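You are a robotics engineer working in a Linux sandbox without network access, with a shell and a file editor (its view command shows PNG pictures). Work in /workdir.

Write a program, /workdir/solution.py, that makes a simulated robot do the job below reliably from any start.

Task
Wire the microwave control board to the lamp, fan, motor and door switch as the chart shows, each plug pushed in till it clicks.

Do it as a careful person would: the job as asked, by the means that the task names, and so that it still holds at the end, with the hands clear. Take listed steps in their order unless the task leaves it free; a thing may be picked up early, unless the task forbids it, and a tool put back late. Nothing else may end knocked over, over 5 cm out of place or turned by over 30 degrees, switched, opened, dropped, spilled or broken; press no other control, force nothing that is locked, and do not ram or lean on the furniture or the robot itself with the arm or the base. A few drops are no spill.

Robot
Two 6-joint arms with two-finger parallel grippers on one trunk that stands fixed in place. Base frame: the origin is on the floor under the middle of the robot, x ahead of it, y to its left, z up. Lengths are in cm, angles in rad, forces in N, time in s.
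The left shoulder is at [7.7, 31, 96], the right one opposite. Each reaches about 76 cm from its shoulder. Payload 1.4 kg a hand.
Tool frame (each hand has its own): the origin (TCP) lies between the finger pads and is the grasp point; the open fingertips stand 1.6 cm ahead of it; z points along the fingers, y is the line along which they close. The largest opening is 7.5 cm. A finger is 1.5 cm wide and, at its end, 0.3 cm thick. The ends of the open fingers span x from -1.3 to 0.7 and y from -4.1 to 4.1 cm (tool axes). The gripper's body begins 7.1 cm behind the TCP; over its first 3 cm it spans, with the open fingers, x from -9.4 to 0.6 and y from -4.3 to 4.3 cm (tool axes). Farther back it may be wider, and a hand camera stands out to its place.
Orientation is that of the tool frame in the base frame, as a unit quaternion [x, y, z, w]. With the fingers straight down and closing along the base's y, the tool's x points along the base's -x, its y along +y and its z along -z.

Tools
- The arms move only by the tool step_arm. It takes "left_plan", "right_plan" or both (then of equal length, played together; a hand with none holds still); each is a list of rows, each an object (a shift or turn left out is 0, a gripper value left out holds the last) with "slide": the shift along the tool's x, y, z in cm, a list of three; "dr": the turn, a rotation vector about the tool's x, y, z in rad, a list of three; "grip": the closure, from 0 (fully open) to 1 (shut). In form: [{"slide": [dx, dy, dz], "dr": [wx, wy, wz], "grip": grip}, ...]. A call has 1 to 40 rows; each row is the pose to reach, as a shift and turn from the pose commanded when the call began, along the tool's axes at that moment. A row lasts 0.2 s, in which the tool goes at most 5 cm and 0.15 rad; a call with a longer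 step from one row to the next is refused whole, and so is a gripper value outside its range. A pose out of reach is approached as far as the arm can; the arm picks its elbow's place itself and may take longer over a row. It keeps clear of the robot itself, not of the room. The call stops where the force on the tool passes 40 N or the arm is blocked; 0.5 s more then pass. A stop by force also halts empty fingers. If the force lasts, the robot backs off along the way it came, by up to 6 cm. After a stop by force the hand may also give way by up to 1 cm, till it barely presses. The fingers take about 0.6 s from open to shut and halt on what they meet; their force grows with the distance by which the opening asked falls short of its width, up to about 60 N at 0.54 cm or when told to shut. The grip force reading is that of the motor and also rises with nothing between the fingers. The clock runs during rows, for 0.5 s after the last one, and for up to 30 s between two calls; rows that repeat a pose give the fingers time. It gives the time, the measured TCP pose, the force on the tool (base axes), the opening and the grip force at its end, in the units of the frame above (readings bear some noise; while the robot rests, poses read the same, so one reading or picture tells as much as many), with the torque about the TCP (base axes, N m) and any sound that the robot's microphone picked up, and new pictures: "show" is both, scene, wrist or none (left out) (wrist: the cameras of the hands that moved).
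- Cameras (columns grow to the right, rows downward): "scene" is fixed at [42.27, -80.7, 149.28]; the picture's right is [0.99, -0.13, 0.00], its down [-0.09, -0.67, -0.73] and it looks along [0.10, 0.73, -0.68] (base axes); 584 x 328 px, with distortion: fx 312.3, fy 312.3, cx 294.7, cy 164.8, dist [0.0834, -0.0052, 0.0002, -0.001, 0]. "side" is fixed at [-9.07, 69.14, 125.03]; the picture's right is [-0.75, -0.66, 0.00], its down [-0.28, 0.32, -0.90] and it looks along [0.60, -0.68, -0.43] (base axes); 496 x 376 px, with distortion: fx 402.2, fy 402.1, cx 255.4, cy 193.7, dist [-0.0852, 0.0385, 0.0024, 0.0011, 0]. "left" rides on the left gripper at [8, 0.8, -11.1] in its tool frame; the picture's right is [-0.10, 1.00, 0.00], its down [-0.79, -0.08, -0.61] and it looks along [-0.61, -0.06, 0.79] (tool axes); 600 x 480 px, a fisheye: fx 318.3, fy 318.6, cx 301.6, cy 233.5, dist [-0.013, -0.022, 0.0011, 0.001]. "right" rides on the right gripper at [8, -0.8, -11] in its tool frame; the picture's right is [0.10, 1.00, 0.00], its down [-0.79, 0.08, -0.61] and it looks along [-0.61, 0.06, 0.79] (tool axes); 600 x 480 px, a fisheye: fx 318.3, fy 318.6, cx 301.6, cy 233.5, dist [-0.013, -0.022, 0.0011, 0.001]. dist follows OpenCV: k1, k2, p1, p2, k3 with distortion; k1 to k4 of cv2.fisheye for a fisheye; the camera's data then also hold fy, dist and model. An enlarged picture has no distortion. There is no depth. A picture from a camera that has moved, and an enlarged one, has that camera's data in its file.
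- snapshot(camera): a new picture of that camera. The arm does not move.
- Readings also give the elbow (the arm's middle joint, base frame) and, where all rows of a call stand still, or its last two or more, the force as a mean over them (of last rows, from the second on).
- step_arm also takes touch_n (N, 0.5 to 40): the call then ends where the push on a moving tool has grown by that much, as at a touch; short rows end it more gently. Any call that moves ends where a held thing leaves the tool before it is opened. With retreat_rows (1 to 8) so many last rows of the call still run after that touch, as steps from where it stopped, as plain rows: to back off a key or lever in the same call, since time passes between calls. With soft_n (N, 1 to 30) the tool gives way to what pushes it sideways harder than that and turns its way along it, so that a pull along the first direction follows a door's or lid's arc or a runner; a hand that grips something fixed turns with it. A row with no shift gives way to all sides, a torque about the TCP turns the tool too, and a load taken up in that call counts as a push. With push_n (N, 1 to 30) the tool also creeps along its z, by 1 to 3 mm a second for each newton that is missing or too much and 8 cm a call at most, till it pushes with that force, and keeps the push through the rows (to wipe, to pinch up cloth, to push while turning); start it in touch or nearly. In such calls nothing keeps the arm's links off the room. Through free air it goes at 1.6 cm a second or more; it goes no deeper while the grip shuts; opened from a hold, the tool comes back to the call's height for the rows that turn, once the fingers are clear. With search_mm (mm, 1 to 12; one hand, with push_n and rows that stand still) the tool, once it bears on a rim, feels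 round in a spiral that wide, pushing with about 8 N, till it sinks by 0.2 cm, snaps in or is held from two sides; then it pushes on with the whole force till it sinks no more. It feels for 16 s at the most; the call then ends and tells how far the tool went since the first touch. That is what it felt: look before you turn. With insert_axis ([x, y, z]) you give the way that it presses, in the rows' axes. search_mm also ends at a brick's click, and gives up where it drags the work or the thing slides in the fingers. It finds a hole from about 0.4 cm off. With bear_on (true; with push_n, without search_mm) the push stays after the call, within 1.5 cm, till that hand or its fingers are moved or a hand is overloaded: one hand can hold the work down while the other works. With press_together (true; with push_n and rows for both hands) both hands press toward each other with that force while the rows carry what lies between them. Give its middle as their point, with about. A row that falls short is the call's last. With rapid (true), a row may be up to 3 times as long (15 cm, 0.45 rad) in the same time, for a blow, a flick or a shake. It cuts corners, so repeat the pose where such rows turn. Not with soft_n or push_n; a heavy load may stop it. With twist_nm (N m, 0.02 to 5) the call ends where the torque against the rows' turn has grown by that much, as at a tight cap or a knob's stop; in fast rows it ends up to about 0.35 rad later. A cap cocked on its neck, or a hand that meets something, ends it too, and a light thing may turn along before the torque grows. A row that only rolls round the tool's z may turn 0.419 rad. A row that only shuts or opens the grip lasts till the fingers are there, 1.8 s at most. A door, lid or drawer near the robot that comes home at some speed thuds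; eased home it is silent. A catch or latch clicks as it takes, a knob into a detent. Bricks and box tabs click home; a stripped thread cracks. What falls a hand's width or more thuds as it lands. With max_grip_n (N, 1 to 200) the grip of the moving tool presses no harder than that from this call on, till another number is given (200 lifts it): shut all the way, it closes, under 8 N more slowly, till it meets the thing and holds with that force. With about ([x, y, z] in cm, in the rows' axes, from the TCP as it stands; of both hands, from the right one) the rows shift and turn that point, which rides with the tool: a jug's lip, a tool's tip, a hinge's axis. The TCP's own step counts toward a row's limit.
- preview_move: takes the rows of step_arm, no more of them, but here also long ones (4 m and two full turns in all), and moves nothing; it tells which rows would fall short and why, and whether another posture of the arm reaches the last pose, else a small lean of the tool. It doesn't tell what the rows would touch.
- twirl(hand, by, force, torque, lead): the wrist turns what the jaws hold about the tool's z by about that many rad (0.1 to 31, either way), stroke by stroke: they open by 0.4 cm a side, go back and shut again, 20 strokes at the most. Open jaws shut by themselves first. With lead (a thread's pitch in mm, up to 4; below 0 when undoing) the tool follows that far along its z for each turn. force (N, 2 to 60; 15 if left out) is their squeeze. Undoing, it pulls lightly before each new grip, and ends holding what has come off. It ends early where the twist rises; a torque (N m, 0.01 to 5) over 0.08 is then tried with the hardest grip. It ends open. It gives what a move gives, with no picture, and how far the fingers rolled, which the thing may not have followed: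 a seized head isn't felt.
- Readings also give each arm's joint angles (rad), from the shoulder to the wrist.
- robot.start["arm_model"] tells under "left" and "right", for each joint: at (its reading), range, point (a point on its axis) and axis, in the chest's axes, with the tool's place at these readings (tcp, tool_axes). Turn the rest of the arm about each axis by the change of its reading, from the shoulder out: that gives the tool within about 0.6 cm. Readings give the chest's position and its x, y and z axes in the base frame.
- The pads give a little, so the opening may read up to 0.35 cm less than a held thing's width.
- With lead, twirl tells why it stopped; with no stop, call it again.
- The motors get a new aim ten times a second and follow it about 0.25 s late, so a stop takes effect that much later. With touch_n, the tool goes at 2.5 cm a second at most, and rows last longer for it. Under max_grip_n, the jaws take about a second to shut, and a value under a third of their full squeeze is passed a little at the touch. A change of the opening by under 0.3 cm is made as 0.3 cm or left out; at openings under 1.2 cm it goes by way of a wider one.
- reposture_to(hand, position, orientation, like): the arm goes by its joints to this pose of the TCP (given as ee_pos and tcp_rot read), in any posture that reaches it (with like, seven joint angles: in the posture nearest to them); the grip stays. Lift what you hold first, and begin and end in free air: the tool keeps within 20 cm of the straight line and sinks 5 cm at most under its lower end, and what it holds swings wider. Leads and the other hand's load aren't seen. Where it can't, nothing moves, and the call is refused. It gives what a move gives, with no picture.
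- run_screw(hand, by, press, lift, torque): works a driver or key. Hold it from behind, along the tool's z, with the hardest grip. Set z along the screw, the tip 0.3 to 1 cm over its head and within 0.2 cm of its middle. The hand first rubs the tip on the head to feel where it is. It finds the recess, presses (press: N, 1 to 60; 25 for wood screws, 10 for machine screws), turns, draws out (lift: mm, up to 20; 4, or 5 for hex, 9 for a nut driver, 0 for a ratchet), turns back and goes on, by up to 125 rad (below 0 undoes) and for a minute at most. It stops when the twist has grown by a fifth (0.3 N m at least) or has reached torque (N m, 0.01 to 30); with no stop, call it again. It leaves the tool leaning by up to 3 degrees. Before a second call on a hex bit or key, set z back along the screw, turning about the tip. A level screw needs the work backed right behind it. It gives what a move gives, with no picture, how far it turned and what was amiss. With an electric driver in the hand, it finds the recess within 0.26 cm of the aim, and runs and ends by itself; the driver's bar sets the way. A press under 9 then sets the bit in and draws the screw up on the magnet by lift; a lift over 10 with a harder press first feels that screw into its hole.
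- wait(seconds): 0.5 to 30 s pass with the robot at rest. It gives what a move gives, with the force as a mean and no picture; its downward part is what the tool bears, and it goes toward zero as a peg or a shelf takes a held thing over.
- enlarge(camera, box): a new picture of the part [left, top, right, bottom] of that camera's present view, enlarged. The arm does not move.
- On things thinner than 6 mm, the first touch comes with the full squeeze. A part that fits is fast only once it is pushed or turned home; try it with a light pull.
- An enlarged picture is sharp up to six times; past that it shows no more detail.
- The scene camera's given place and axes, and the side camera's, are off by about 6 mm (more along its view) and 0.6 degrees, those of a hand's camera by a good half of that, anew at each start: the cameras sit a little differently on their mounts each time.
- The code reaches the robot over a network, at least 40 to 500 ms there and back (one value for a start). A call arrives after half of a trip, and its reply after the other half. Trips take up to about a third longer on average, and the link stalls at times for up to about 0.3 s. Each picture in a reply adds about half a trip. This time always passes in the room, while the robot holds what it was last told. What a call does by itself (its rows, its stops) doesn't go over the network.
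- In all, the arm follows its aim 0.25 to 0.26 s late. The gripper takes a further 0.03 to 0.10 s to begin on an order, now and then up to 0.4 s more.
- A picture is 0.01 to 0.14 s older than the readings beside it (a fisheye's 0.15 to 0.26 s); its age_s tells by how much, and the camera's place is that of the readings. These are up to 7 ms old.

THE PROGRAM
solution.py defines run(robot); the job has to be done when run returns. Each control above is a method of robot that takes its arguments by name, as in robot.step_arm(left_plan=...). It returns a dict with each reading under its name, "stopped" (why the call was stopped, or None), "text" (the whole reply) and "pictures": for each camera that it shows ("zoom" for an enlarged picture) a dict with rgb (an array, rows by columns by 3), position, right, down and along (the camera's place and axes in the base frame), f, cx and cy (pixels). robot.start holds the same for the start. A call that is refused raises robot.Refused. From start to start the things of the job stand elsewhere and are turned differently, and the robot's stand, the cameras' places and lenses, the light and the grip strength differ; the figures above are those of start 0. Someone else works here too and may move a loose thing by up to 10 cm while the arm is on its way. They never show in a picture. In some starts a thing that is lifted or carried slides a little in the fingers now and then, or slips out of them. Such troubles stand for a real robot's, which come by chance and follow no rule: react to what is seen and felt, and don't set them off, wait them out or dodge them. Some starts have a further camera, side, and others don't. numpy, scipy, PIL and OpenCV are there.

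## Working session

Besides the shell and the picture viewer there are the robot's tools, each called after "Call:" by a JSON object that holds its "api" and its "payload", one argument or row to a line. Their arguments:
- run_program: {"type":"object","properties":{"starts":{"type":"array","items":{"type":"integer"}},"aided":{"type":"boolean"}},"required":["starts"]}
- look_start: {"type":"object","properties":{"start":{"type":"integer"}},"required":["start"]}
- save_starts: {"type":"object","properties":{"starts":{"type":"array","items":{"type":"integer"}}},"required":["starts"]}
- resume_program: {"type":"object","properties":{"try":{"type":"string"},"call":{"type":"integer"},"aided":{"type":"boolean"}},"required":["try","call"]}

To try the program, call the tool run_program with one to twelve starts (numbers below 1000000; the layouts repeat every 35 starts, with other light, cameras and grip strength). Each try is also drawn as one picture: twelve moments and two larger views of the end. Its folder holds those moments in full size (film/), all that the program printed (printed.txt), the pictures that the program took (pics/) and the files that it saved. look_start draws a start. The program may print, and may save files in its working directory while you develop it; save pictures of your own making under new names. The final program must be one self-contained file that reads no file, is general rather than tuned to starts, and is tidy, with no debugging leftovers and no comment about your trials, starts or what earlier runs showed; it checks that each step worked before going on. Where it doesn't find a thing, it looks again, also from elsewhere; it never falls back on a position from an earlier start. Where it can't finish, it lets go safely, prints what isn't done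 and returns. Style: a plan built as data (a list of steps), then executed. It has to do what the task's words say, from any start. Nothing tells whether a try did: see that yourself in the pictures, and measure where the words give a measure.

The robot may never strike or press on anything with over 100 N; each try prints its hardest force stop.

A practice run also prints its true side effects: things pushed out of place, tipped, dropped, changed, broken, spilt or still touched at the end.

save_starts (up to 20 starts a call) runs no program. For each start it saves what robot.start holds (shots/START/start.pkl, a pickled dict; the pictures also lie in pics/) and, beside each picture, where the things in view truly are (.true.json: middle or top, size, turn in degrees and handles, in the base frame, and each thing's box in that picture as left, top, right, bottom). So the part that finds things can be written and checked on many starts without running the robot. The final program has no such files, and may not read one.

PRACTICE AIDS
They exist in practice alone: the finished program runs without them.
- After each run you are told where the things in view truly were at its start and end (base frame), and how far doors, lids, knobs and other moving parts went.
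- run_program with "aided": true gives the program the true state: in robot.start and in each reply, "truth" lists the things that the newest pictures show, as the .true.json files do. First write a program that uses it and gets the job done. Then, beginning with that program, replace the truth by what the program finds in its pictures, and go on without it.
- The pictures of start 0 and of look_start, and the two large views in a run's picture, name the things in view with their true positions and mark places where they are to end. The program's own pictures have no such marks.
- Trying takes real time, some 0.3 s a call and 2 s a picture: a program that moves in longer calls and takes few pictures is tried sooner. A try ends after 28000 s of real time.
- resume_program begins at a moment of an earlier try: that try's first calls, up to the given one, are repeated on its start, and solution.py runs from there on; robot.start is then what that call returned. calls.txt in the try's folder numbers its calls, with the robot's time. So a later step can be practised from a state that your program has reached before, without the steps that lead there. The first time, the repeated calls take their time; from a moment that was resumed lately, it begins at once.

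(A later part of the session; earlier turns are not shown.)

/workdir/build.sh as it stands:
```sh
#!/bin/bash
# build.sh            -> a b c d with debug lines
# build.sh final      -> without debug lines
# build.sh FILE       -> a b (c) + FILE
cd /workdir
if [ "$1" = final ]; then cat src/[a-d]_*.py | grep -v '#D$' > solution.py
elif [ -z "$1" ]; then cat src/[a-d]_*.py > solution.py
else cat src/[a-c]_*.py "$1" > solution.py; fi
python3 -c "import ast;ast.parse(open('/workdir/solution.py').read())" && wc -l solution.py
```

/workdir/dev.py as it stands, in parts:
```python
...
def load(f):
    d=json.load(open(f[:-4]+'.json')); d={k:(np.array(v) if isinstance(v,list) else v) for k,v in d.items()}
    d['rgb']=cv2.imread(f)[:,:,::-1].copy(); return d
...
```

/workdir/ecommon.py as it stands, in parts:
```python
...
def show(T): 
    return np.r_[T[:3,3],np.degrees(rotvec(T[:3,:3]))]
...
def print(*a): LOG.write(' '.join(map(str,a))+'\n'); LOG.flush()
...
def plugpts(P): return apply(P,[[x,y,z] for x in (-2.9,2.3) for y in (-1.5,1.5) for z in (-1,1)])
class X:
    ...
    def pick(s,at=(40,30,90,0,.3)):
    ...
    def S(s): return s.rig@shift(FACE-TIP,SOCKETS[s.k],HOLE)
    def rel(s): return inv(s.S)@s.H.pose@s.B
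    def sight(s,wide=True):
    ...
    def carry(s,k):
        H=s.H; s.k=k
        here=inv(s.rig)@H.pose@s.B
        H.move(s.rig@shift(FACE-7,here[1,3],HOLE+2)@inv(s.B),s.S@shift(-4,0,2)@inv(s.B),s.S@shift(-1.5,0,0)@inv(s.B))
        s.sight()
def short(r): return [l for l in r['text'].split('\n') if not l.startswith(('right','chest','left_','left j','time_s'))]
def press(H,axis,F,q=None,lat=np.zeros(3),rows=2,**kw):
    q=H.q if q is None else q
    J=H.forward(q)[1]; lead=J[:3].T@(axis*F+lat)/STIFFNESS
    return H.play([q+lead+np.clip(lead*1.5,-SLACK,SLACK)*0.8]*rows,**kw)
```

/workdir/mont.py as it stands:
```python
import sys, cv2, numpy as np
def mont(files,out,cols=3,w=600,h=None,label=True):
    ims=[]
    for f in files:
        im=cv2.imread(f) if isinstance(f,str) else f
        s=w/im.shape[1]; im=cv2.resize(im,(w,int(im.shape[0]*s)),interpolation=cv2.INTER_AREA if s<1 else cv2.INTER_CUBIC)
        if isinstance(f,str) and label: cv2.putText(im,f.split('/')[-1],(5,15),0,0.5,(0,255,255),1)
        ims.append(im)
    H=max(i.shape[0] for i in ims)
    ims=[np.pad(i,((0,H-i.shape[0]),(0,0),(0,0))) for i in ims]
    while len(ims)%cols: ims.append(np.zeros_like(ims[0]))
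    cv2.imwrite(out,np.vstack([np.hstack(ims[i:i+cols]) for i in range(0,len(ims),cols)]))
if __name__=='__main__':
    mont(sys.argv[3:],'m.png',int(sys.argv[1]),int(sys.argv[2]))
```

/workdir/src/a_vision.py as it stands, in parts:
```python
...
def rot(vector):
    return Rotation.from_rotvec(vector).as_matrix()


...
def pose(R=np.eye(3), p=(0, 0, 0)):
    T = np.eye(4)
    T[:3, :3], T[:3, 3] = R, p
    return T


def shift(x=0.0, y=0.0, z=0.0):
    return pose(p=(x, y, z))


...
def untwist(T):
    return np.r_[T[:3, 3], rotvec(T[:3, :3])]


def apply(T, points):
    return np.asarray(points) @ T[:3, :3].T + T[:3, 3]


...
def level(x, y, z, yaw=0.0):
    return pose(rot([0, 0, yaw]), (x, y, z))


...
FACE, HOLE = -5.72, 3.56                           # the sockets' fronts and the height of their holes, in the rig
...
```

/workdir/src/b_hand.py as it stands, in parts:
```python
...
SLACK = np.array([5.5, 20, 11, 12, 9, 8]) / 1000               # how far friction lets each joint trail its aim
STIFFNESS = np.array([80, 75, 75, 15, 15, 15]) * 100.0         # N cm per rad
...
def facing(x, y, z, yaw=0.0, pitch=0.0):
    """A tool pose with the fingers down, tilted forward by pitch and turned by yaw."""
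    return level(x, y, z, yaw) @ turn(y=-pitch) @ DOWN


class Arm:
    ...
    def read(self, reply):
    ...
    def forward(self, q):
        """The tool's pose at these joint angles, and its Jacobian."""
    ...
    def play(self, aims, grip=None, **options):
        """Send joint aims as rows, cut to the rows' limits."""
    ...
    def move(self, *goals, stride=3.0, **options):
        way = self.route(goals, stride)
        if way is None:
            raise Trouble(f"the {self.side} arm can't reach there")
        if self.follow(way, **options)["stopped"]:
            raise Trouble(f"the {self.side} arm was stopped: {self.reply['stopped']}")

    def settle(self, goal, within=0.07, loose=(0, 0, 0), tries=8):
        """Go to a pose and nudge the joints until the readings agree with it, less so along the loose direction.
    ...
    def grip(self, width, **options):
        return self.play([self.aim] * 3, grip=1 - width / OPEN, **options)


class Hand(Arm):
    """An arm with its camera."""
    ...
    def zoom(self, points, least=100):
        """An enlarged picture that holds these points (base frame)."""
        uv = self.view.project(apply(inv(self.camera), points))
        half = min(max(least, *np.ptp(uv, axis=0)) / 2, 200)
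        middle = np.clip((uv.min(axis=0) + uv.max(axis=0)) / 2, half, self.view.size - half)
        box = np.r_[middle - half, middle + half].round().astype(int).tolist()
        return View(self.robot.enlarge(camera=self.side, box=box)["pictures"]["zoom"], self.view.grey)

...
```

```bash
cd /workdir/runs/013_start0 && tail -n +14 log.txt | grep -v '^inhand\|^settle' | sed 's/ None \[\] False//; s/\.  */. /g; s/^rig.*NOSE/NOSE/' | cut -c1-200
```

```text
NOSE [-2.51 -0.71 -0.12  0.17  1.1  -0.81]
J [[-30.21 -13.08 -27.4  -18.01  10.82  -0.93]
 [-35.7   11.53  24.15  15.87  12.76  -4.3 ]
 [ -0. -44.76 -26.52  -4.62   0.88   0.05]]
NOSE [-0.43 -0.1  -0.1  -0.16  0.02 -0.11]
== peck 0 [ 0. -0.15] [-0.17  0.06 -0.15 -0.02 -0.13  0.01]
NOSE [-0.11 -0.07 -0.14 -0.27 -0.67  0.01]
== peck 1 [ 0.03 -0.09] [-0.31  0.03 -0.07  0.17  0.36 -0.07]
NOSE [-0.14  0.01  0.05  0. 0.02 -0.27]
7 [-0.06 -0.01  0.09 -0.05 -0.03 -0.22] [-5.8  1.2 -3. ] []
10 [ 0.06  0.01  0.13 -0.15 -0.23 -0.16] [-8.8  2. -5.4] []
12 [ 0.14  0.02  0.17 -0.3  -0.28 -0.1 ] [-7.4  0.3 -5.8] []
14 [ 0.19  0.06  0.19 -0.35 -0.39 -0.1 ] [-9.6  1.9 -6. ] []
NOSE [-0.03  0.05  0.04 -0.21  0.02 -0.23]
== peck 2 [ 0.02 -0.11] [-0.36  0.03 -0.18  0.14  0.45  0.08]
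NOSE [-0.17  0.11 -0.22 -0.18  0.14  0.13]
== peck 3 [-0.02 -0.03] [-0.29  0.02 -0.03 -0.38  0.12 -0. ]
NOSE [-0.23  0.08 -0.02 -0.57 -0.15  0.06]
== peck 4 [-0.05 -0.02] [-0.34  0.17 -0.08  0.21  0.53  0.12]
NOSE [-0.06  0.21  0.26  0.44  1.44  0.16]
== peck 5 [-0.14 -0.12] [-0.22 -0.2  -0.08 -0.23  0.07 -0.3 ]
NOSE [ 0.02 -0.06 -0.02 -0.48 -0.27  0.2 ]
7 [ 0.12 -0.06  0.03 -0.44 -0.37  0.41] [-3.6  0. -4.3] []
10 [ 0.2  -0.05  0.06 -0.55 -0.57  0.41] [-7.4  1.6 -4.8] []
12 [ 0.27 -0.05  0.08 -0.6  -0.67  0.4 ] [-7. -0.1 -5.4] []
14 [ 0.34 -0.02  0.11 -0.66 -0.78  0.52] [-8.9 -0.1 -7.1] []
NOSE [ 0.09 -0.06  0.31 -0.63 -0.41  0.54]
== peck 6 [-0.11 -0.11] [-0.27 -0.07 -0.02  0.21  0.57  0.08]
NOSE [ 0.05 -0.04 -0.01 -0.03  0.09  0.1 ]
7 [ 0.17 -0.03  0.05 -0.16 -0.11  0.2 ] [-4. -1. -3.9] []
10 [ 0.26  0.02  0.09 -0.27 -0.19  0.41] [-6.4  1.5 -5.7] []
12 [ 0.31  0.02  0.11 -0.37 -0.29  0.51] [-8. 1.1 -4.9] []
14 [ 0.36  0.04  0.11 -0.37 -0.29  0.51] [-10.3   2.1  -6.7] []
NOSE [-0.01 -0.01  0.05 -0.02  0.72  0.3 ]
== peck 7 [-0.1  -0.11] [-0.4  -0.03 -0.18  0.05  0.49 -0.17]
NOSE [-0.2   0.06 -0.22 -0.47 -0.61 -0.04]
== peck 8 [-0.12 -0.02] [-0.34  0.05 -0.17  0.12  0.4   0.12]
NOSE [-0.07  0.12  0.03  0.27 -0.65  0.26]
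== peck 9 [-0.17 -0.03] [-0.24 -0.16 -0. -0.22 -0.14 -0.01]
NOSE [-0.15 -0.13  0.03 -0.56 -0.25  0.31]
== peck 10 [-0.12 -0.04] [-0.28 -0.17 -0.04 -0.38  0.15 -0.24]
NOSE [-0.13 -0.12  0.04 -0.2   0.19 -0.13]
== peck 11 [-0.07 -0.06] [-0.27 -0.03 -0.08  0.2   0.37 -0.07]
NOSE [-0.09  0.02  0.03 -0.06  0.12 -0.03]
7 [ 0. 0.05  0.1  -0.22 -0.18  0.08] [-4.4 -0.2 -4.9] []
10 [ 0.11  0.08  0.11 -0.27 -0.18  0.3 ] [-7.5  1.5 -5.7] []
12 [ 0.19  0.09  0.16 -0.45 -0.28  0.36] [-7.9  0.1 -6.1] []
14 [ 0.25  0.09  0.17 -0.5  -0.38  0.36] [-8.8  0.8 -5.5] []
NOSE [-0.01  0.05  0.03 -0.15 -0.01  0.18]
== peck 12 [-0.08 -0.07] [-0.43 -0.11 -0.11  0.07  0.39 -0.21]
NOSE [-0.03  0.12  0.04  0. 0.02  0.19]
== peck 13 [-0.12 -0.09] [-0.19 -0.11 -0.07 -0.41  0.35 -0.14]
NOSE [-0.13 -0.11  0.06 -0.65  0.03  0.19]
```

```bash
cd /workdir && cat >> ecommon.py <<'E'
def aimfor(H,axis,F,q):
    J=H.forward(q)[1]; lead=J[:3].T@(axis*F)/STIFFNESS
    return q+lead+np.clip(lead*1.5,-SLACK,SLACK)*0.8
def taus(H):
    J=H.forward(H.q)[1]; w=np.r_[H.force,100*np.array(H.reply[H.side+'_torque'])]
    return 'tau',(-J.T@w).round(),'lead',((H.aim-H.q)*1000).round(),'off',untwist(inv(H.forward(H.q)[0])@H.forward(H.aim)[0])
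def align(x,off,tol=0.08):
    H=x.H; axis=x.S[:3,0]
    for it in range(10):
        H.settle(x.S@shift(-0.15,*off)@inv(x.B),0.06,axis)
        q0=H.q.copy()
        for F in (1,2,4): r=press(H,axis,F,q0)
        x.sight(it%4==0); e=x.rel()[:3,3]
        if abs(e[1])<tol and abs(e[2])<tol or e[0]>0.2: return q0
        press(H,axis,2,q0,rows=1);  H.play([q0]); H.move(x.S@shift(-0.5,*off)@inv(x.B),stride=0.3)
        off-=0.4*e[1:]
    return q0
E
cat ecommon.py - > e7.py <<'E'
def run(robot):
    x=X(robot,'left','yellow'); H=x.H
    x.pick(); x.carry(3)
    axis=x.S[:3,0]
    H.settle(x.S@shift(-0.5,0,-0.1)@inv(x.B),0.1,axis); x.sight()
    off=np.array([-0.08,-0.1])
    for name,kw in (('soft',dict(soft_n=30)),('touch',dict(touch_n=40)),('plain',{})):
        q0=align(x,off,0.1); print('=====',name)
        for F in (8,12,15,18,21,24,27,30) if name!='plain' else (8,12,30):
            r=H.play([aimfor(H,axis,F,q0)]*2,**kw); print(F,show(x.rel()),H.force,short(r)); print('   ',*taus(H))
            if r['stopped'] or x.rel()[0,3]>1.3: break
        x.sight(False)
        if x.rel()[0,3]>0.4: break
        H.play([aimfor(H,axis,F,q0) for F in (F*.6,F*.3,2,0)] if not r['stopped'] else [H.q]); H.move(x.S@shift(-0.6,*off)@inv(x.B),stride=0.3); x.sight()
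E
./build.sh e7.py
```

```text
701 solution.py
```

Call:
{"api": "run_program", "payload": {
  "starts": [0],
  "aided": true
}}

```text
start 0: the program ran to its end; ended at 106 s after 92 calls; force stops 0; side effects: hn yellow lead b is still touched; picture: runs/014_start0/film.png
truly, at the start (base frame, cm): yellow harness lead middle [43.0, 30.6, 74.2]; yellow harness plug middle [53.7, 29.7, 74.6], turned -108.0 degrees; yellow harness plug middle [52.2, 25.2, 74.6], turned -108.0 degrees; blue harness lead middle [48.6, 43.8, 74.2]; blue harness plug middle [59.3, 43.0, 74.6], turned -108.0 degrees; blue harness plug middle [57.8, 38.4, 74.6], turned -108.0 degrees; red harness lead middle [58.8, -46.8, 74.2]; red harness plug middle [67.5, -40.5, 74.6], turned -67.0 degrees; red harness plug middle [69.4, -44.9, 74.6], turned -67.0 degrees; green harness lead middle [46.0, -31.3, 74.2]; green harness plug middle [56.8, -30.5, 74.6], turned -99.0 degrees; green harness plug middle [56.0, -35.3, 74.6], turned -99.0 degrees
truly, at the end (base frame, cm): yellow harness lead middle [40.3, 11.3, 74.9]; yellow harness plug middle [49.7, 24.6, 74.6], turned -44.0 degrees; yellow harness plug middle [46.6, -0.4, 77.5], turned -98.0 degrees; blue harness lead middle [48.6, 43.8, 74.2]; blue harness plug middle [59.3, 43.0, 74.6], turned -108.0 degrees; blue harness plug middle [57.8, 38.4, 74.6], turned -108.0 degrees; red harness lead middle [58.8, -46.8, 74.2]; red harness plug middle [67.5, -40.5, 74.6], turned -67.0 degrees; red harness plug middle [69.4, -44.9, 74.6], turned -67.0 degrees; green harness lead middle [46.0, -31.3, 74.2]; green harness plug middle [56.8, -30.5, 74.6], turned -99.0 degrees; green harness plug middle [56.0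, -35.3, 74.6], turned -99.0 degrees; test rig middle [52.9, -3.3, 77.6], turned -100.0 degrees; wiring chart middle [79.1, -2.5, 87.3], turned -75.0 degrees
```

```bash
cd /workdir/runs/014_start0 && tail -n +14 log.txt | grep -v '^inhand\|^settle' | sed 's/ None \[\] False//; s/\.  */. /g; s/^rig.*NOSE/NOSE/; s/   */ /g' | cut -c1-260
```

```text
NOSE [-2.27 -0.77 -0.02 -0.06 0.9 -0.92]
NOSE [-0.41 -0.06 -0.16 0.01 -0.31 -0.33]
NOSE [-0.08 -0.05 0.05 0.15 -0.14 -0.21]
===== soft
8 [ 0.08 -0.02 0.12 0.11 -0.45 -0.05] [-7. 0.6 -4.4] []
 tau [-187. -318. -339. -173. 69. -1.] lead [ -22. -30. -40. -116. 43. -2.] off [-5.86 -0.44 -1.36 0.03 -0.18 -0.05]
12 [ 0.2 -0. 0.18 -0.04 -0.65 0.1 ] [-9. 0.5 -5.1] []
 tau [-251. -383. -418. -219. 96. -3.] lead [ -31. -38. -57. -170. 63. -4.] off [-8.26 -0.5 -1.98 0.04 -0.26 -0.08]
15 [ 0.32 0.01 0.2 -0.31 -0.7 0.24] [-10.2 2.3 -7. ] []
 tau [-220. -512. -547. -282. 87. 6.] lead [ -37. -45. -67. -211. 82. -5.] off [-10.04 -0.52 -2.59 0.05 -0.32 -0.09]
18 [ 0.04 -0.01 0.04 -0.33 -0.12 -0.23] [-2.1 0.1 -0.2] ['stops so far: 1', 'stopped in row 2 (left hand): the arm was blocked; the commanded pose is now the measured one']
 tau [-59. -36. -63. -39. 18. -1.] lead [0. 0. 0. 0. 0. 0.] off [ 0. -0. 0. -0. 0. 0.]
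NOSE [-0.03 -0. 0.05 -0.36 0.69 -0.37]
NOSE [-0.07 0.02 0. -0.73 -1.22 0.35]
NOSE [-0.03 -0.05 0.04 0.18 -0.01 -0.04]
===== touch
8 [ 0.11 -0.02 0.12 0.25 -0.11 -0. ] [-6.3 1.7 -4.5] ['stops so far: 1']
 tau [-126. -325. -345. -176. 56. 3.] lead [ -19. -33. -35. -123. 42. -2.] off [-5.79 -0.65 -1.43 0.04 -0.19 -0.05]
12 [ 0.24 -0.01 0.16 0.1 -0.31 0.21] [-8.8 2. -5.1] ['stops so far: 1']
 tau [-189. -394. -441. -235. 77. 4.] lead [ -28. -41. -51. -176. 62. -4.] off [-8.19 -0.72 -2.07 0.05 -0.26 -0.08]
15 [ 0.33 0.02 0.18 -0.01 -0.51 0.26] [-12.5 3.2 -6.9] ['stops so far: 1']
 tau [-251. -548. -626. -337. 98. 6.] lead [ -35. -46. -66. -213. 77. -4.] off [-10. -0.72 -2.65 0.05 -0.32 -0.1 ]
18 [ 0. -0.01 0.01 -0. 0.12 -0.14] [-2.1 0.5 -0.1] ['stops so far: 2', 'stopped in row 2 (left hand): the arm was blocked; the commanded pose is now the measured one']
 tau [-47. -33. -66. -42. 13. 3.] lead [0. 0. 0. 0. 0. 0.] off [ 0. 0. 0. -0. -0. -0.]
NOSE [ 0.01 -0.02 0.03 -0.12 0.84 -0.12]
NOSE [-0.08 0.02 0. -0.87 -1.39 0.65]
NOSE [-0.06 -0.06 0.06 0.07 0.18 0.36]
===== plain
8 [ 0.08 -0.05 0.11 -0.06 -0.03 0.4 ] [-4.9 0.1 -4.4] ['stops so far: 2']
 tau [-149. -293. -277. -134. 63. 3.] lead [ -18. -31. -40. -118. 46. 0.] off [-5.79 -0.66 -1.43 0.03 -0.19 -0.05]
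12 [ 0.2 -0.04 0.16 -0.15 -0.2 0.64] [-10.8 2.6 -5.3] ['stops so far: 2']
 tau [-228. -439. -516. -284. 91. 7.] lead [ -28. -40. -54. -173. 65. -2.] off [-8.18 -0.73 -2.06 0.05 -0.26 -0.08]
30 [ 1.69 0.53 0.09 -0.94 -2. 0.55] [ 1.9 -1.2 -4.4] ['stops so far: 3', 'stopped in row 4 (left hand): the arm was blocked; the commanded pose is now the measured one']
 tau [ 6. -181. -55. 19. 5. -1.] lead [0. 0. 0. 0. 0. 0.] off [-0. -0. 0. 0. -0. 0.]
NOSE [ 1.24 0.73 0.37 -0.12 1.55 1.32]
```

```bash
cd /workdir/runs/014_start0 && tail -3 calls.txt; cat printed.txt | tail; python3 ../../mont.py 2 700 $(ls pics/*zoom.png | tail -2)
```

```text
90 103.1 s step_arm
91 105.1 s step_arm
92 105.3 s enlarge
```

View /workdir/runs/014_start0/m.png

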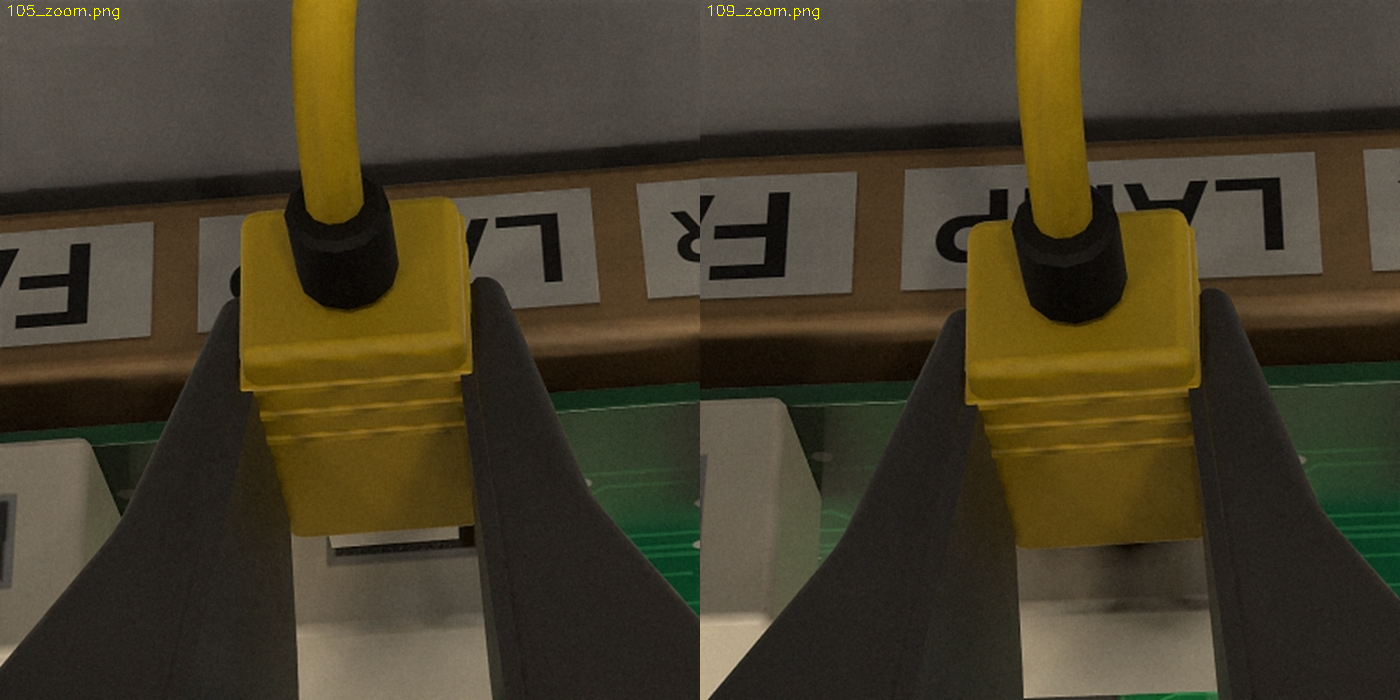

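```bash
cd /workdir && cat ecommon.py - > e8.py <<'E'
def run(robot):
    print(robot.start['text']); print(list(robot.start))
    st=pickle.load(open('/workdir/shots/0/start.pkl','rb'))
    class R: 
        start=st
        def __getattr__(s,k): return getattr(robot,k)
    H=Hand(R(),'left'); H.read(robot.start); H.aim=H.q.copy(); H.mount[:3,3]=[8.07,1.17,-11.6]
    axis=rot([0,0,-0.22])[:,0]; p0=H.pose[:3,3]; q0=H.q.copy()
    def tr(r):
        t={}
        for e in r['truth']['things'] if isinstance(r['truth'],dict) else r['truth']:
            if 'yellow harness plug' in e['name'] or 'rig' in e['name']: print('   ',e)
    for F in (0,2,4,6,8,10,12):
        r=press(H,axis,-F,q0,show='wrist'); print(-F,H.pose[:3,3]-p0,H.force,short(r)); tr(r)
        if norm(H.pose[:3,3]-p0)>1.5: break
E
./build.sh e8.py
```

```text
702 solution.py
```

Call:
{"api": "resume_program", "payload": {
  "try": "runs/014_start0",
  "call": 91,
  "aided": true
}}

```text
start 0: the program ran to its end; ended at 114 s after 7 calls; force stops 0; side effects: hn yellow lead b is still touched; picture: runs/015_start0/film.png
truly, at the start (base frame, cm): yellow harness lead middle [43.0, 30.6, 74.2]; yellow harness plug middle [53.7, 29.7, 74.6], turned -108.0 degrees; yellow harness plug middle [52.2, 25.2, 74.6], turned -108.0 degrees; blue harness lead middle [48.6, 43.8, 74.2]; blue harness plug middle [59.3, 43.0, 74.6], turned -108.0 degrees; blue harness plug middle [57.8, 38.4, 74.6], turned -108.0 degrees; red harness lead middle [58.8, -46.8, 74.2]; red harness plug middle [67.5, -40.5, 74.6], turned -67.0 degrees; red harness plug middle [69.4, -44.9, 74.6], turned -67.0 degrees; green harness lead middle [46.0, -31.3, 74.2]; green harness plug middle [56.8, -30.5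, 74.6], turned -99.0 degrees; green harness plug middle [56.0, -35.3, 74.6], turned -99.0 degrees
truly, at the end (base frame, cm): yellow harness lead middle [40.3, 11.3, 74.9]; yellow harness plug middle [49.7, 24.6, 74.6], turned -44.0 degrees; yellow harness plug middle [46.6, -0.4, 77.5], turned -97.0 degrees; blue harness lead middle [48.6, 43.8, 74.2]; blue harness plug middle [59.3, 43.0, 74.6], turned -108.0 degrees; blue harness plug middle [57.8, 38.4, 74.6], turned -108.0 degrees; red harness lead middle [58.8, -46.8, 74.2]; red harness plug middle [67.5, -40.5, 74.6], turned -67.0 degrees; red harness plug middle [69.4, -44.9, 74.6], turned -67.0 degrees; green harness lead middle [46.0, -31.3, 74.2]; green harness plug middle [56.8, -30.5, 74.6], turned -99.0 degrees; green harness plug middle [56.0, -35.3, 74.6], turned -99.0 degrees; test rig middle [52.9, -3.3, 77.6], turned -100.0 degrees; wiring chart middle [79.1, -2.5, 87.3], turned -75.0 degrees
```

```bash
cd /workdir/runs/015* && cat log.txt | cut -c1-260
```

```text
time_s: 105.1
left_ee_pos: [46.09, 0.27, 78.63]
left_tcp_rot: [0.086, 0.973, -0.032, 0.213]
left_contact_force: [1.1, 0.0, -3.7]
left_torque: [0.04, 0.14, 0.01]
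left_width: 1.4
left_grasp_force: 59.9
left_joint angles: [0.658, 0.836, 0.0, 1.438, 0.466, 1.744, 0.447]
left_elbow: [23.08, 16.81, 113.69]
right_ee_pos: [25.44, -47.51, 96.07]
right_tcp_rot: [0.005, 1.0, -0.003, -0.003]
right_contact_force: [-0.5, 0.5, 0.8]
right_torque: [-0.01, -0.02, -0.02]
right_width: 7.5
right_grasp_force: 0.1
right_joint angles: [-0.632, 0.093, 0.0, 1.805, 1.243, 1.578, -0.62]
right_elbow: [9.6, -32.59, 122.29]
left joints allow a turn about the tool's z of: [2.618, -1.571]
chest position: [0.02, -0.02, 96.01]
chest axes: [[1.0, 0.0, 0.0], [0.0, 1.0, 0.0], [0.0, 0.0, 1.0]]
stops so far: 3
stopped in row 4 (left hand): the arm was blocked; the commanded pose is now the measured one
['stopped', 'text', 'time_s', 'left_ee_pos', 'left_tcp_rot', 'left_contact_force', 'left_torque', 'left_width', 'left_grasp_force', 'left_joint angles', 'left_elbow', 'right_ee_pos', 'right_tcp_rot', 'right_contact_force', 'right_torque', 'right_width', 'right
0 [-0.1   0.   -0.06] [-0.19 -0.64 -3.21] ['stops so far: 3']
    {'name': 'yellow harness plug', 'centre': [49.7, 24.6, 74.6], 'size': [1.5, 1.3, 3.2], 'yaw': -44.0, 'tilt': 90, 'foot_top_z': [74.0, 75.3]}
    {'name': 'yellow harness plug', 'centre': [46.6, -0.4, 77.5], 'size': [1.5, 1.3, 3.2], 'yaw': -98.0, 'tilt': 93, 'foot_top_z': [76.8, 78.3]}
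    {'name': 'test rig', 'centre': [52.9, -3.3, 77.6], 'size': [47.0, 11.5, 7.2], 'yaw': -100.0, 'tilt': 0, 'foot_top_z': [74.0, 81.2]}
-2 [-0.24 -0.08 -0.1 ] [ 3.9 -2.6 -1.2] ['stops so far: 3']
    {'name': 'yellow harness plug', 'centre': [49.7, 24.6, 74.6], 'size': [1.5, 1.3, 3.2], 'yaw': -44.0, 'tilt': 90, 'foot_top_z': [74.0, 75.3]}
    {'name': 'yellow harness plug', 'centre': [46.6, -0.4, 77.5], 'size': [1.5, 1.3, 3.2], 'yaw': -98.0, 'tilt': 93, 'foot_top_z': [76.8, 78.3]}
    {'name': 'test rig', 'centre': [52.9, -3.3, 77.6], 'size': [47.0, 11.5, 7.2], 'yaw': -100.0, 'tilt': 0, 'foot_top_z': [74.0, 81.2]}
-4 [-0.39 -0.18 -0.12] [ 2.6 -1.5  0.7] ['stops so far: 3']
    {'name': 'yellow harness plug', 'centre': [49.7, 24.6, 74.6], 'size': [1.5, 1.3, 3.2], 'yaw': -44.0, 'tilt': 90, 'foot_top_z': [74.0, 75.3]}
    {'name': 'yellow harness plug', 'centre': [46.6, -0.4, 77.5], 'size': [1.5, 1.3, 3.2], 'yaw': -98.0, 'tilt': 93, 'foot_top_z': [76.8, 78.3]}
    {'name': 'test rig', 'centre': [52.9, -3.3, 77.6], 'size': [47.0, 11.5, 7.2], 'yaw': -100.0, 'tilt': 0, 'foot_top_z': [74.0, 81.2]}
-6 [-0.47 -0.18 -0.16] [ 2.8 -0.2  1.8] ['stops so far: 3']
    {'name': 'yellow harness plug', 'centre': [49.7, 24.6, 74.6], 'size': [1.5, 1.3, 3.2], 'yaw': -44.0, 'tilt': 90, 'foot_top_z': [74.0, 75.3]}
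    {'name': 'yellow harness plug', 'centre': [46.6, -0.4, 77.5], 'size': [1.5, 1.3, 3.2], 'yaw': -98.0, 'tilt': 93, 'foot_top_z': [76.8, 78.3]}
    {'name': 'test rig', 'centre': [52.9, -3.3, 77.6], 'size': [47.0, 11.5, 7.2], 'yaw': -100.0, 'tilt': 0, 'foot_top_z': [74.0, 81.2]}
-8 [-0.6  -0.11 -0.21] [ 3.7 -1.1  3. ] ['stops so far: 3']
    {'name': 'yellow harness plug', 'centre': [49.7, 24.6, 74.6], 'size': [1.5, 1.3, 3.2], 'yaw': -44.0, 'tilt': 90, 'foot_top_z': [74.0, 75.3]}
    {'name': 'yellow harness plug', 'centre': [46.6, -0.4, 77.5], 'size': [1.5, 1.3, 3.2], 'yaw': -97.0, 'tilt': 93, 'foot_top_z': [76.8, 78.3]}
    {'name': 'test rig', 'centre': [52.9, -3.3, 77.6], 'size': [47.0, 11.5, 7.2], 'yaw': -100.0, 'tilt': 0, 'foot_top_z': [74.0, 81.2]}
-10 [-0.68 -0.12 -0.22] [ 6.2 -1.7  3.2] ['stops so far: 3']
    {'name': 'yellow harness plug', 'centre': [49.7, 24.6, 74.6], 'size': [1.5, 1.3, 3.2], 'yaw': -44.0, 'tilt': 90, 'foot_top_z': [74.0, 75.3]}
    {'name': 'yellow harness plug', 'centre': [46.6, -0.4, 77.5], 'size': [1.5, 1.3, 3.2], 'yaw': -97.0, 'tilt': 93, 'foot_top_z': [76.8, 78.3]}
    {'name': 'test rig', 'centre': [52.9, -3.3, 77.6], 'size': [47.0, 11.5, 7.2], 'yaw': -100.0, 'tilt': 0, 'foot_top_z': [74.0, 81.2]}
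-12 [-0.73 -0.12 -0.23] [ 7.4 -2.7  3.8] ['stops so far: 3']
    {'name': 'yellow harness plug', 'centre': [49.7, 24.6, 74.6], 'size': [1.5, 1.3, 3.2], 'yaw': -44.0, 'tilt': 90, 'foot_top_z': [74.0, 75.3]}
    {'name': 'yellow harness plug', 'centre': [46.6, -0.4, 77.5], 'size': [1.5, 1.3, 3.2], 'yaw': -97.0, 'tilt': 93, 'foot_top_z': [76.8, 78.3]}
    {'name': 'test rig', 'centre': [52.9, -3.3, 77.6], 'size': [47.0, 11.5, 7.2], 'yaw': -100.0, 'tilt': 0, 'foot_top_z': [74.0, 81.2]}
```

```bash
cd /workdir && cat ecommon.py - > e8.py <<'E'
def run(robot):
    st=pickle.load(open('/workdir/shots/0/start.pkl','rb'))
    class R: 
        start=st
        def __getattr__(s,k): return getattr(robot,k)
    H=Hand(R(),'left'); H.read(robot.start); H.aim=H.q.copy(); H.mount[:3,3]=[8.07,1.17,-11.6]
    H.grip(7.5); H.move(shift(-1,0,7)@H.pose)
    P=level(46.6,-0.6,77.5,-0.2)
    H.move(facing(44,1,84,-1.5,0.0)); H.move(facing(47,0,82,-1.75,0.0)); H.zoom(plugpts(P@shift(1)))
    H.move(facing(47,4,84,-1.75,-0.2)); H.zoom(plugpts(P@shift(1)))
    H.move(facing(44,8,88,-.5,0.3),show='both')
E
./build.sh e8.py
```

```text
698 solution.py
```

Call:
{"api": "resume_program", "payload": {
  "try": "runs/014_start0",
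  "call": 91
}}

```text
start 0: the program crashed; ended at 113 s after 3 calls; force stops 0; side effects: none; picture: runs/016_start0/film.png
truly, at the start (base frame, cm): yellow harness lead middle [43.0, 30.6, 74.2]; yellow harness plug middle [53.7, 29.7, 74.6], turned -108.0 degrees; yellow harness plug middle [52.2, 25.2, 74.6], turned -108.0 degrees; blue harness lead middle [48.6, 43.8, 74.2]; blue harness plug middle [59.3, 43.0, 74.6], turned -108.0 degrees; blue harness plug middle [57.8, 38.4, 74.6], turned -108.0 degrees; red harness lead middle [58.8, -46.8, 74.2]; red harness plug middle [67.5, -40.5, 74.6], turned -67.0 degrees; red harness plug middle [69.4, -44.9, 74.6], turned -67.0 degrees; green harness lead middle [46.0, -31.3, 74.2]; green harness plug middle [56.8, -30.5, 74.6], turned -99.0 degrees; green harness plug middle [56.0, -35.3, 74.6], turned -99.0 degrees
truly, at the end (base frame, cm): yellow harness lead middle [40.3, 11.4, 74.9]; yellow harness plug middle [49.7, 24.6, 74.6], turned -44.0 degrees; yellow harness plug middle [46.6, -0.4, 77.5], turned -98.0 degrees; blue harness lead middle [48.6, 43.8, 74.2]; blue harness plug middle [59.3, 43.0, 74.6], turned -108.0 degrees; blue harness plug middle [57.8, 38.4, 74.6], turned -108.0 degrees; red harness lead middle [58.8, -46.8, 74.2]; red harness plug middle [67.5, -40.5, 74.6], turned -67.0 degrees; red harness plug middle [69.4, -44.9, 74.6], turned -67.0 degrees; green harness lead middle [46.0, -31.3, 74.2]; green harness plug middle [56.8, -30.5, 74.6], turned -99.0 degrees; green harness plug middle [56.0, -35.3, 74.6], turned -99.0 degrees; test rig middle [52.9, -3.3, 77.6], turned -100.0 degrees; wiring chart middle [79.1, -2.5, 87.3], turned -75.0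 degrees
Traceback (most recent call last):
  File "solution.py", line 696, in run
    H.move(facing(44,1,84,-1.5,0.0)); H.move(facing(47,0,82,-1.75,0.0)); H.zoom(plugpts(P@shift(1)))
                                      ~~~~~~^^^^^^^^^^^^^^^^^^^^^^^^^^^
  File "solution.py", line 513, in move
    raise Trouble(f"the {self.side} arm can't reach there")
<run_path>.Trouble: the left arm can't reach there
```

```bash
cd /workdir/runs/016* && cat log.txt | cut -c1-260; ls pics; python3 ../../mont.py 2 700 $(ls pics/*zoom.png | tail -2); cp m.png ../../m.png
```

```text
ls: cannot access 'pics': No such file or directory
ls: cannot access 'pics/*zoom.png': No such file or directory
Traceback (most recent call last):
  File "/workdir/runs/016_start0/../../mont.py", line 14, in <module>
    mont(sys.argv[3:],'m.png',int(sys.argv[1]),int(sys.argv[2]))
    ~~~~^^^^^^^^^^^^^^^^^^^^^^^^^^^^^^^^^^^^^^^^^^^^^^^^^^^^^^^^
  File "/workdir/runs/016_start0/../../mont.py", line 9, in mont
    H=max(i.shape[0] for i in ims)
ValueError: max() iterable argument is empty
cp: cannot stat 'm.png': No such file or directory
```

View /workdir/m.png

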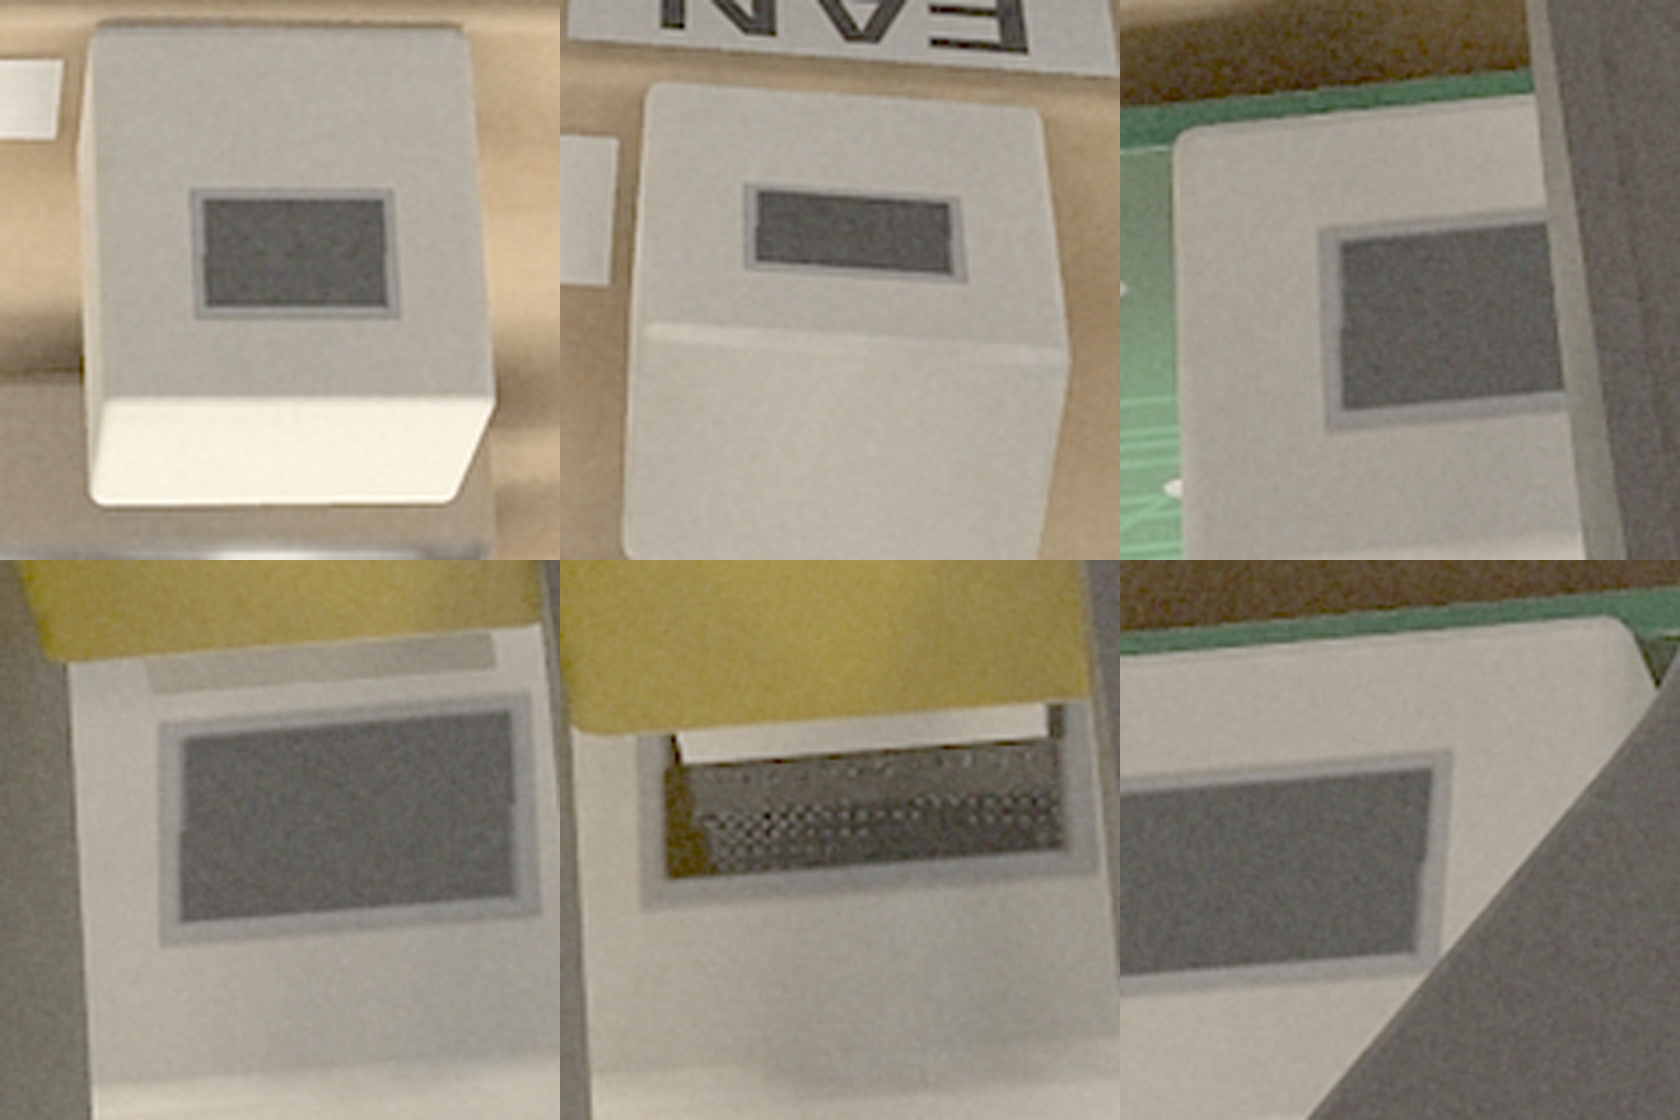

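```bash
cd /workdir && python3 - <<'E'
s=open('e8.py').read()
i=s.index("    H.move(facing(44,1,84,-1.5,0.0))")
s=s[:i]+'''    for g in (facing(45,1,85,-1.5,0.1),facing(45.5,3,84,-1.6,0.25)):
        H.move(g); H.zoom(plugpts(P@shift(1)))
'''
open('e8.py','w').write(s)
E
./build.sh e8.py
```

```text
697 solution.py
```

Call:
{"api": "resume_program", "payload": {
  "try": "runs/014_start0",
  "call": 91
}}

```text
start 0: the program ran to its end; ended at 116 s after 6 calls; force stops 0; side effects: none; picture: runs/017_start0/film.png
truly, at the start (base frame, cm): yellow harness lead middle [43.0, 30.6, 74.2]; yellow harness plug middle [53.7, 29.7, 74.6], turned -108.0 degrees; yellow harness plug middle [52.2, 25.2, 74.6], turned -108.0 degrees; blue harness lead middle [48.6, 43.8, 74.2]; blue harness plug middle [59.3, 43.0, 74.6], turned -108.0 degrees; blue harness plug middle [57.8, 38.4, 74.6], turned -108.0 degrees; red harness lead middle [58.8, -46.8, 74.2]; red harness plug middle [67.5, -40.5, 74.6], turned -67.0 degrees; red harness plug middle [69.4, -44.9, 74.6], turned -67.0 degrees; green harness lead middle [46.0, -31.3, 74.2]; green harness plug middle [56.8, -30.5, 74.6], turned -99.0 degrees; green harness plug middle [56.0, -35.3, 74.6], turned -99.0 degrees
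truly, at the end (base frame, cm): yellow harness lead middle [40.3, 11.4, 74.9]; yellow harness plug middle [49.7, 24.6, 74.6], turned -44.0 degrees; yellow harness plug middle [46.6, -0.4, 77.5], turned -98.0 degrees; blue harness lead middle [48.6, 43.8, 74.2]; blue harness plug middle [59.3, 43.0, 74.6], turned -108.0 degrees; blue harness plug middle [57.8, 38.4, 74.6], turned -108.0 degrees; red harness lead middle [58.8, -46.8, 74.2]; red harness plug middle [67.5, -40.5, 74.6], turned -67.0 degrees; red harness plug middle [69.4, -44.9, 74.6], turned -67.0 degrees; green harness lead middle [46.0, -31.3, 74.2]; green harness plug middle [56.8, -30.5, 74.6], turned -99.0 degrees; green harness plug middle [56.0, -35.3, 74.6], turned -99.0 degrees; test rig middle [52.9, -3.3, 77.6], turned -100.0 degrees; wiring chart middle [79.1, -2.5, 87.3], turned -75.0 degrees
```

```bash
cd /workdir/runs/017* && ls pics; python3 ../../mont.py 2 700 $(ls pics/*zoom.png | tail -2); cp m.png ../../m.png
```

```text
115_zoom.json
115_zoom.png
118_zoom.json
118_zoom.png
```

View /workdir/m.png

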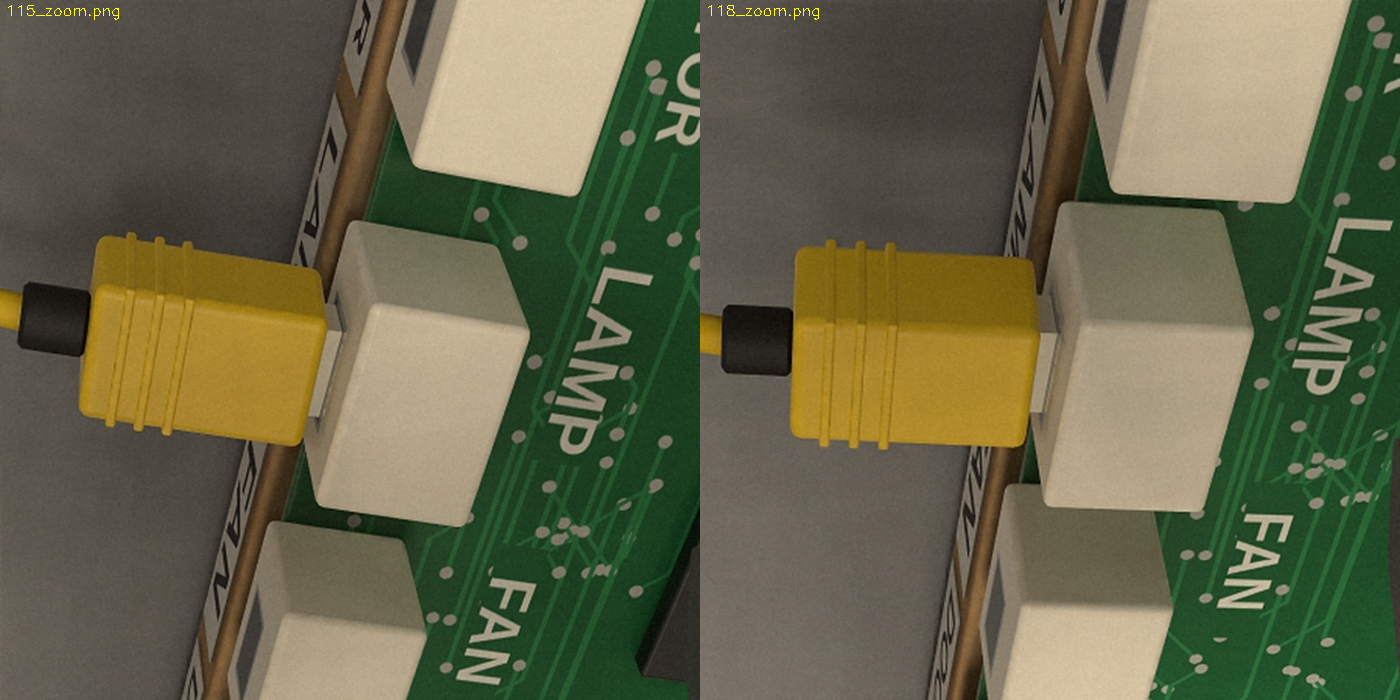

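```bash
cd /workdir
cat >> ecommon.py <<'E'
def truth(H,colour='yellow'):
    r=H.robot.snapshot(camera=H.side); t=r['truth']; t=t['things'] if isinstance(t,dict) else t
    rig=[e for e in t if 'rig' in e['name']]
    if not rig: return 'no rig'
    R=level(*rig[0]['centre'][:2],74,np.radians(rig[0]['yaw']+90))
    pl=[(apply(inv(R),e['centre']),e['yaw']-rig[0]['yaw'],e['tilt']) for e in t if e['name']==colour+' harness plug' and e['centre'][2]>76]
    return 'TRUE',rig[0]['centre'][:2],rig[0]['yaw'],[(round(p[0]+1.6-FACE,2),round(p[1],2),round(p[2],2),a,b) for p,a,b in pl]
np.set_printoptions(legacy='1.25')
E
cat ecommon.py - > e9.py <<'E'
def run(robot):
    x=X(robot,'left','yellow'); H=x.H
    x.pick(); x.carry(3)
    axis=x.S[:3,0]
    H.settle(x.S@shift(-0.5,0,-0.1)@inv(x.B),0.1,axis); x.sight()
    off=np.array([-0.08,-0.1])
    q0=align(x,off,0.09); print(*truth(H))
    for F,D in ((15,0),(17,0),(19,0),(21,0),(23,0),(25,0),(25,8),(28,15),(32,20),(36,25)):
        if D: q0=H.q.copy()
        f=axis*F-[0,0,D]
        base=aimfor(H,axis,6,q0)
        r=H.play([aimfor(H,f,.6,q0),aimfor(H,f,1,q0),aimfor(H,f,1,q0),aimfor(H,f,.6,q0),base]); print(F,D,show(x.rel()),H.force,short(r)[-2:]); print('   ',*truth(H))
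        if 'lick' in r['text']: break
    H.play([H.q]*2); H.grip(7.5); H.move(shift(-1,0,7)@H.pose); H.move(facing(45.5,3,84,-1.6,0.25)); H.zoom(plugpts(level(47.6,-0.6,77.5,-0.2)))
E
./build.sh e9.py
```

```text
709 solution.py
```

Call:
{"api": "run_program", "payload": {
  "starts": [0],
  "aided": true
}}

```text
start 0: the program ran to its end; ended at 94 s after 71 calls; force stops 0; side effects: none; picture: runs/018_start0/film.png
truly, at the start (base frame, cm): yellow harness lead middle [43.0, 30.6, 74.2]; yellow harness plug middle [53.7, 29.7, 74.6], turned -108.0 degrees; yellow harness plug middle [52.2, 25.2, 74.6], turned -108.0 degrees; blue harness lead middle [48.6, 43.8, 74.2]; blue harness plug middle [59.3, 43.0, 74.6], turned -108.0 degrees; blue harness plug middle [57.8, 38.4, 74.6], turned -108.0 degrees; red harness lead middle [58.8, -46.8, 74.2]; red harness plug middle [67.5, -40.5, 74.6], turned -67.0 degrees; red harness plug middle [69.4, -44.9, 74.6], turned -67.0 degrees; green harness lead middle [46.0, -31.3, 74.2]; green harness plug middle [56.8, -30.5, 74.6], turned -99.0 degrees; green harness plug middle [56.0, -35.3, 74.6], turned -99.0 degrees
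truly, at the end (base frame, cm): yellow harness lead middle [41.6, 12.8, 75.0]; yellow harness plug middle [51.0, 27.4, 74.6], turned -38.0 degrees; yellow harness plug middle [45.6, -0.6, 77.6], turned -98.0 degrees; blue harness lead middle [48.6, 43.8, 74.2]; blue harness plug middle [59.3, 43.0, 74.6], turned -108.0 degrees; blue harness plug middle [57.8, 38.4, 74.6], turned -108.0 degrees; red harness lead middle [58.8, -46.8, 74.2]; red harness plug middle [67.5, -40.5, 74.6], turned -67.0 degrees; red harness plug middle [69.4, -44.9, 74.6], turned -67.0 degrees; green harness lead middle [46.0, -31.3, 74.2]; green harness plug middle [56.8, -30.5, 74.6], turned -99.0 degrees; green harness plug middle [56.0, -35.3, 74.6], turned -99.0 degrees; test rig middle [51.9, -3.4, 77.6], turned -98.0 degrees; wiring chart middle [79.1, -2.5, 87.3], turned -75.0 degrees
```

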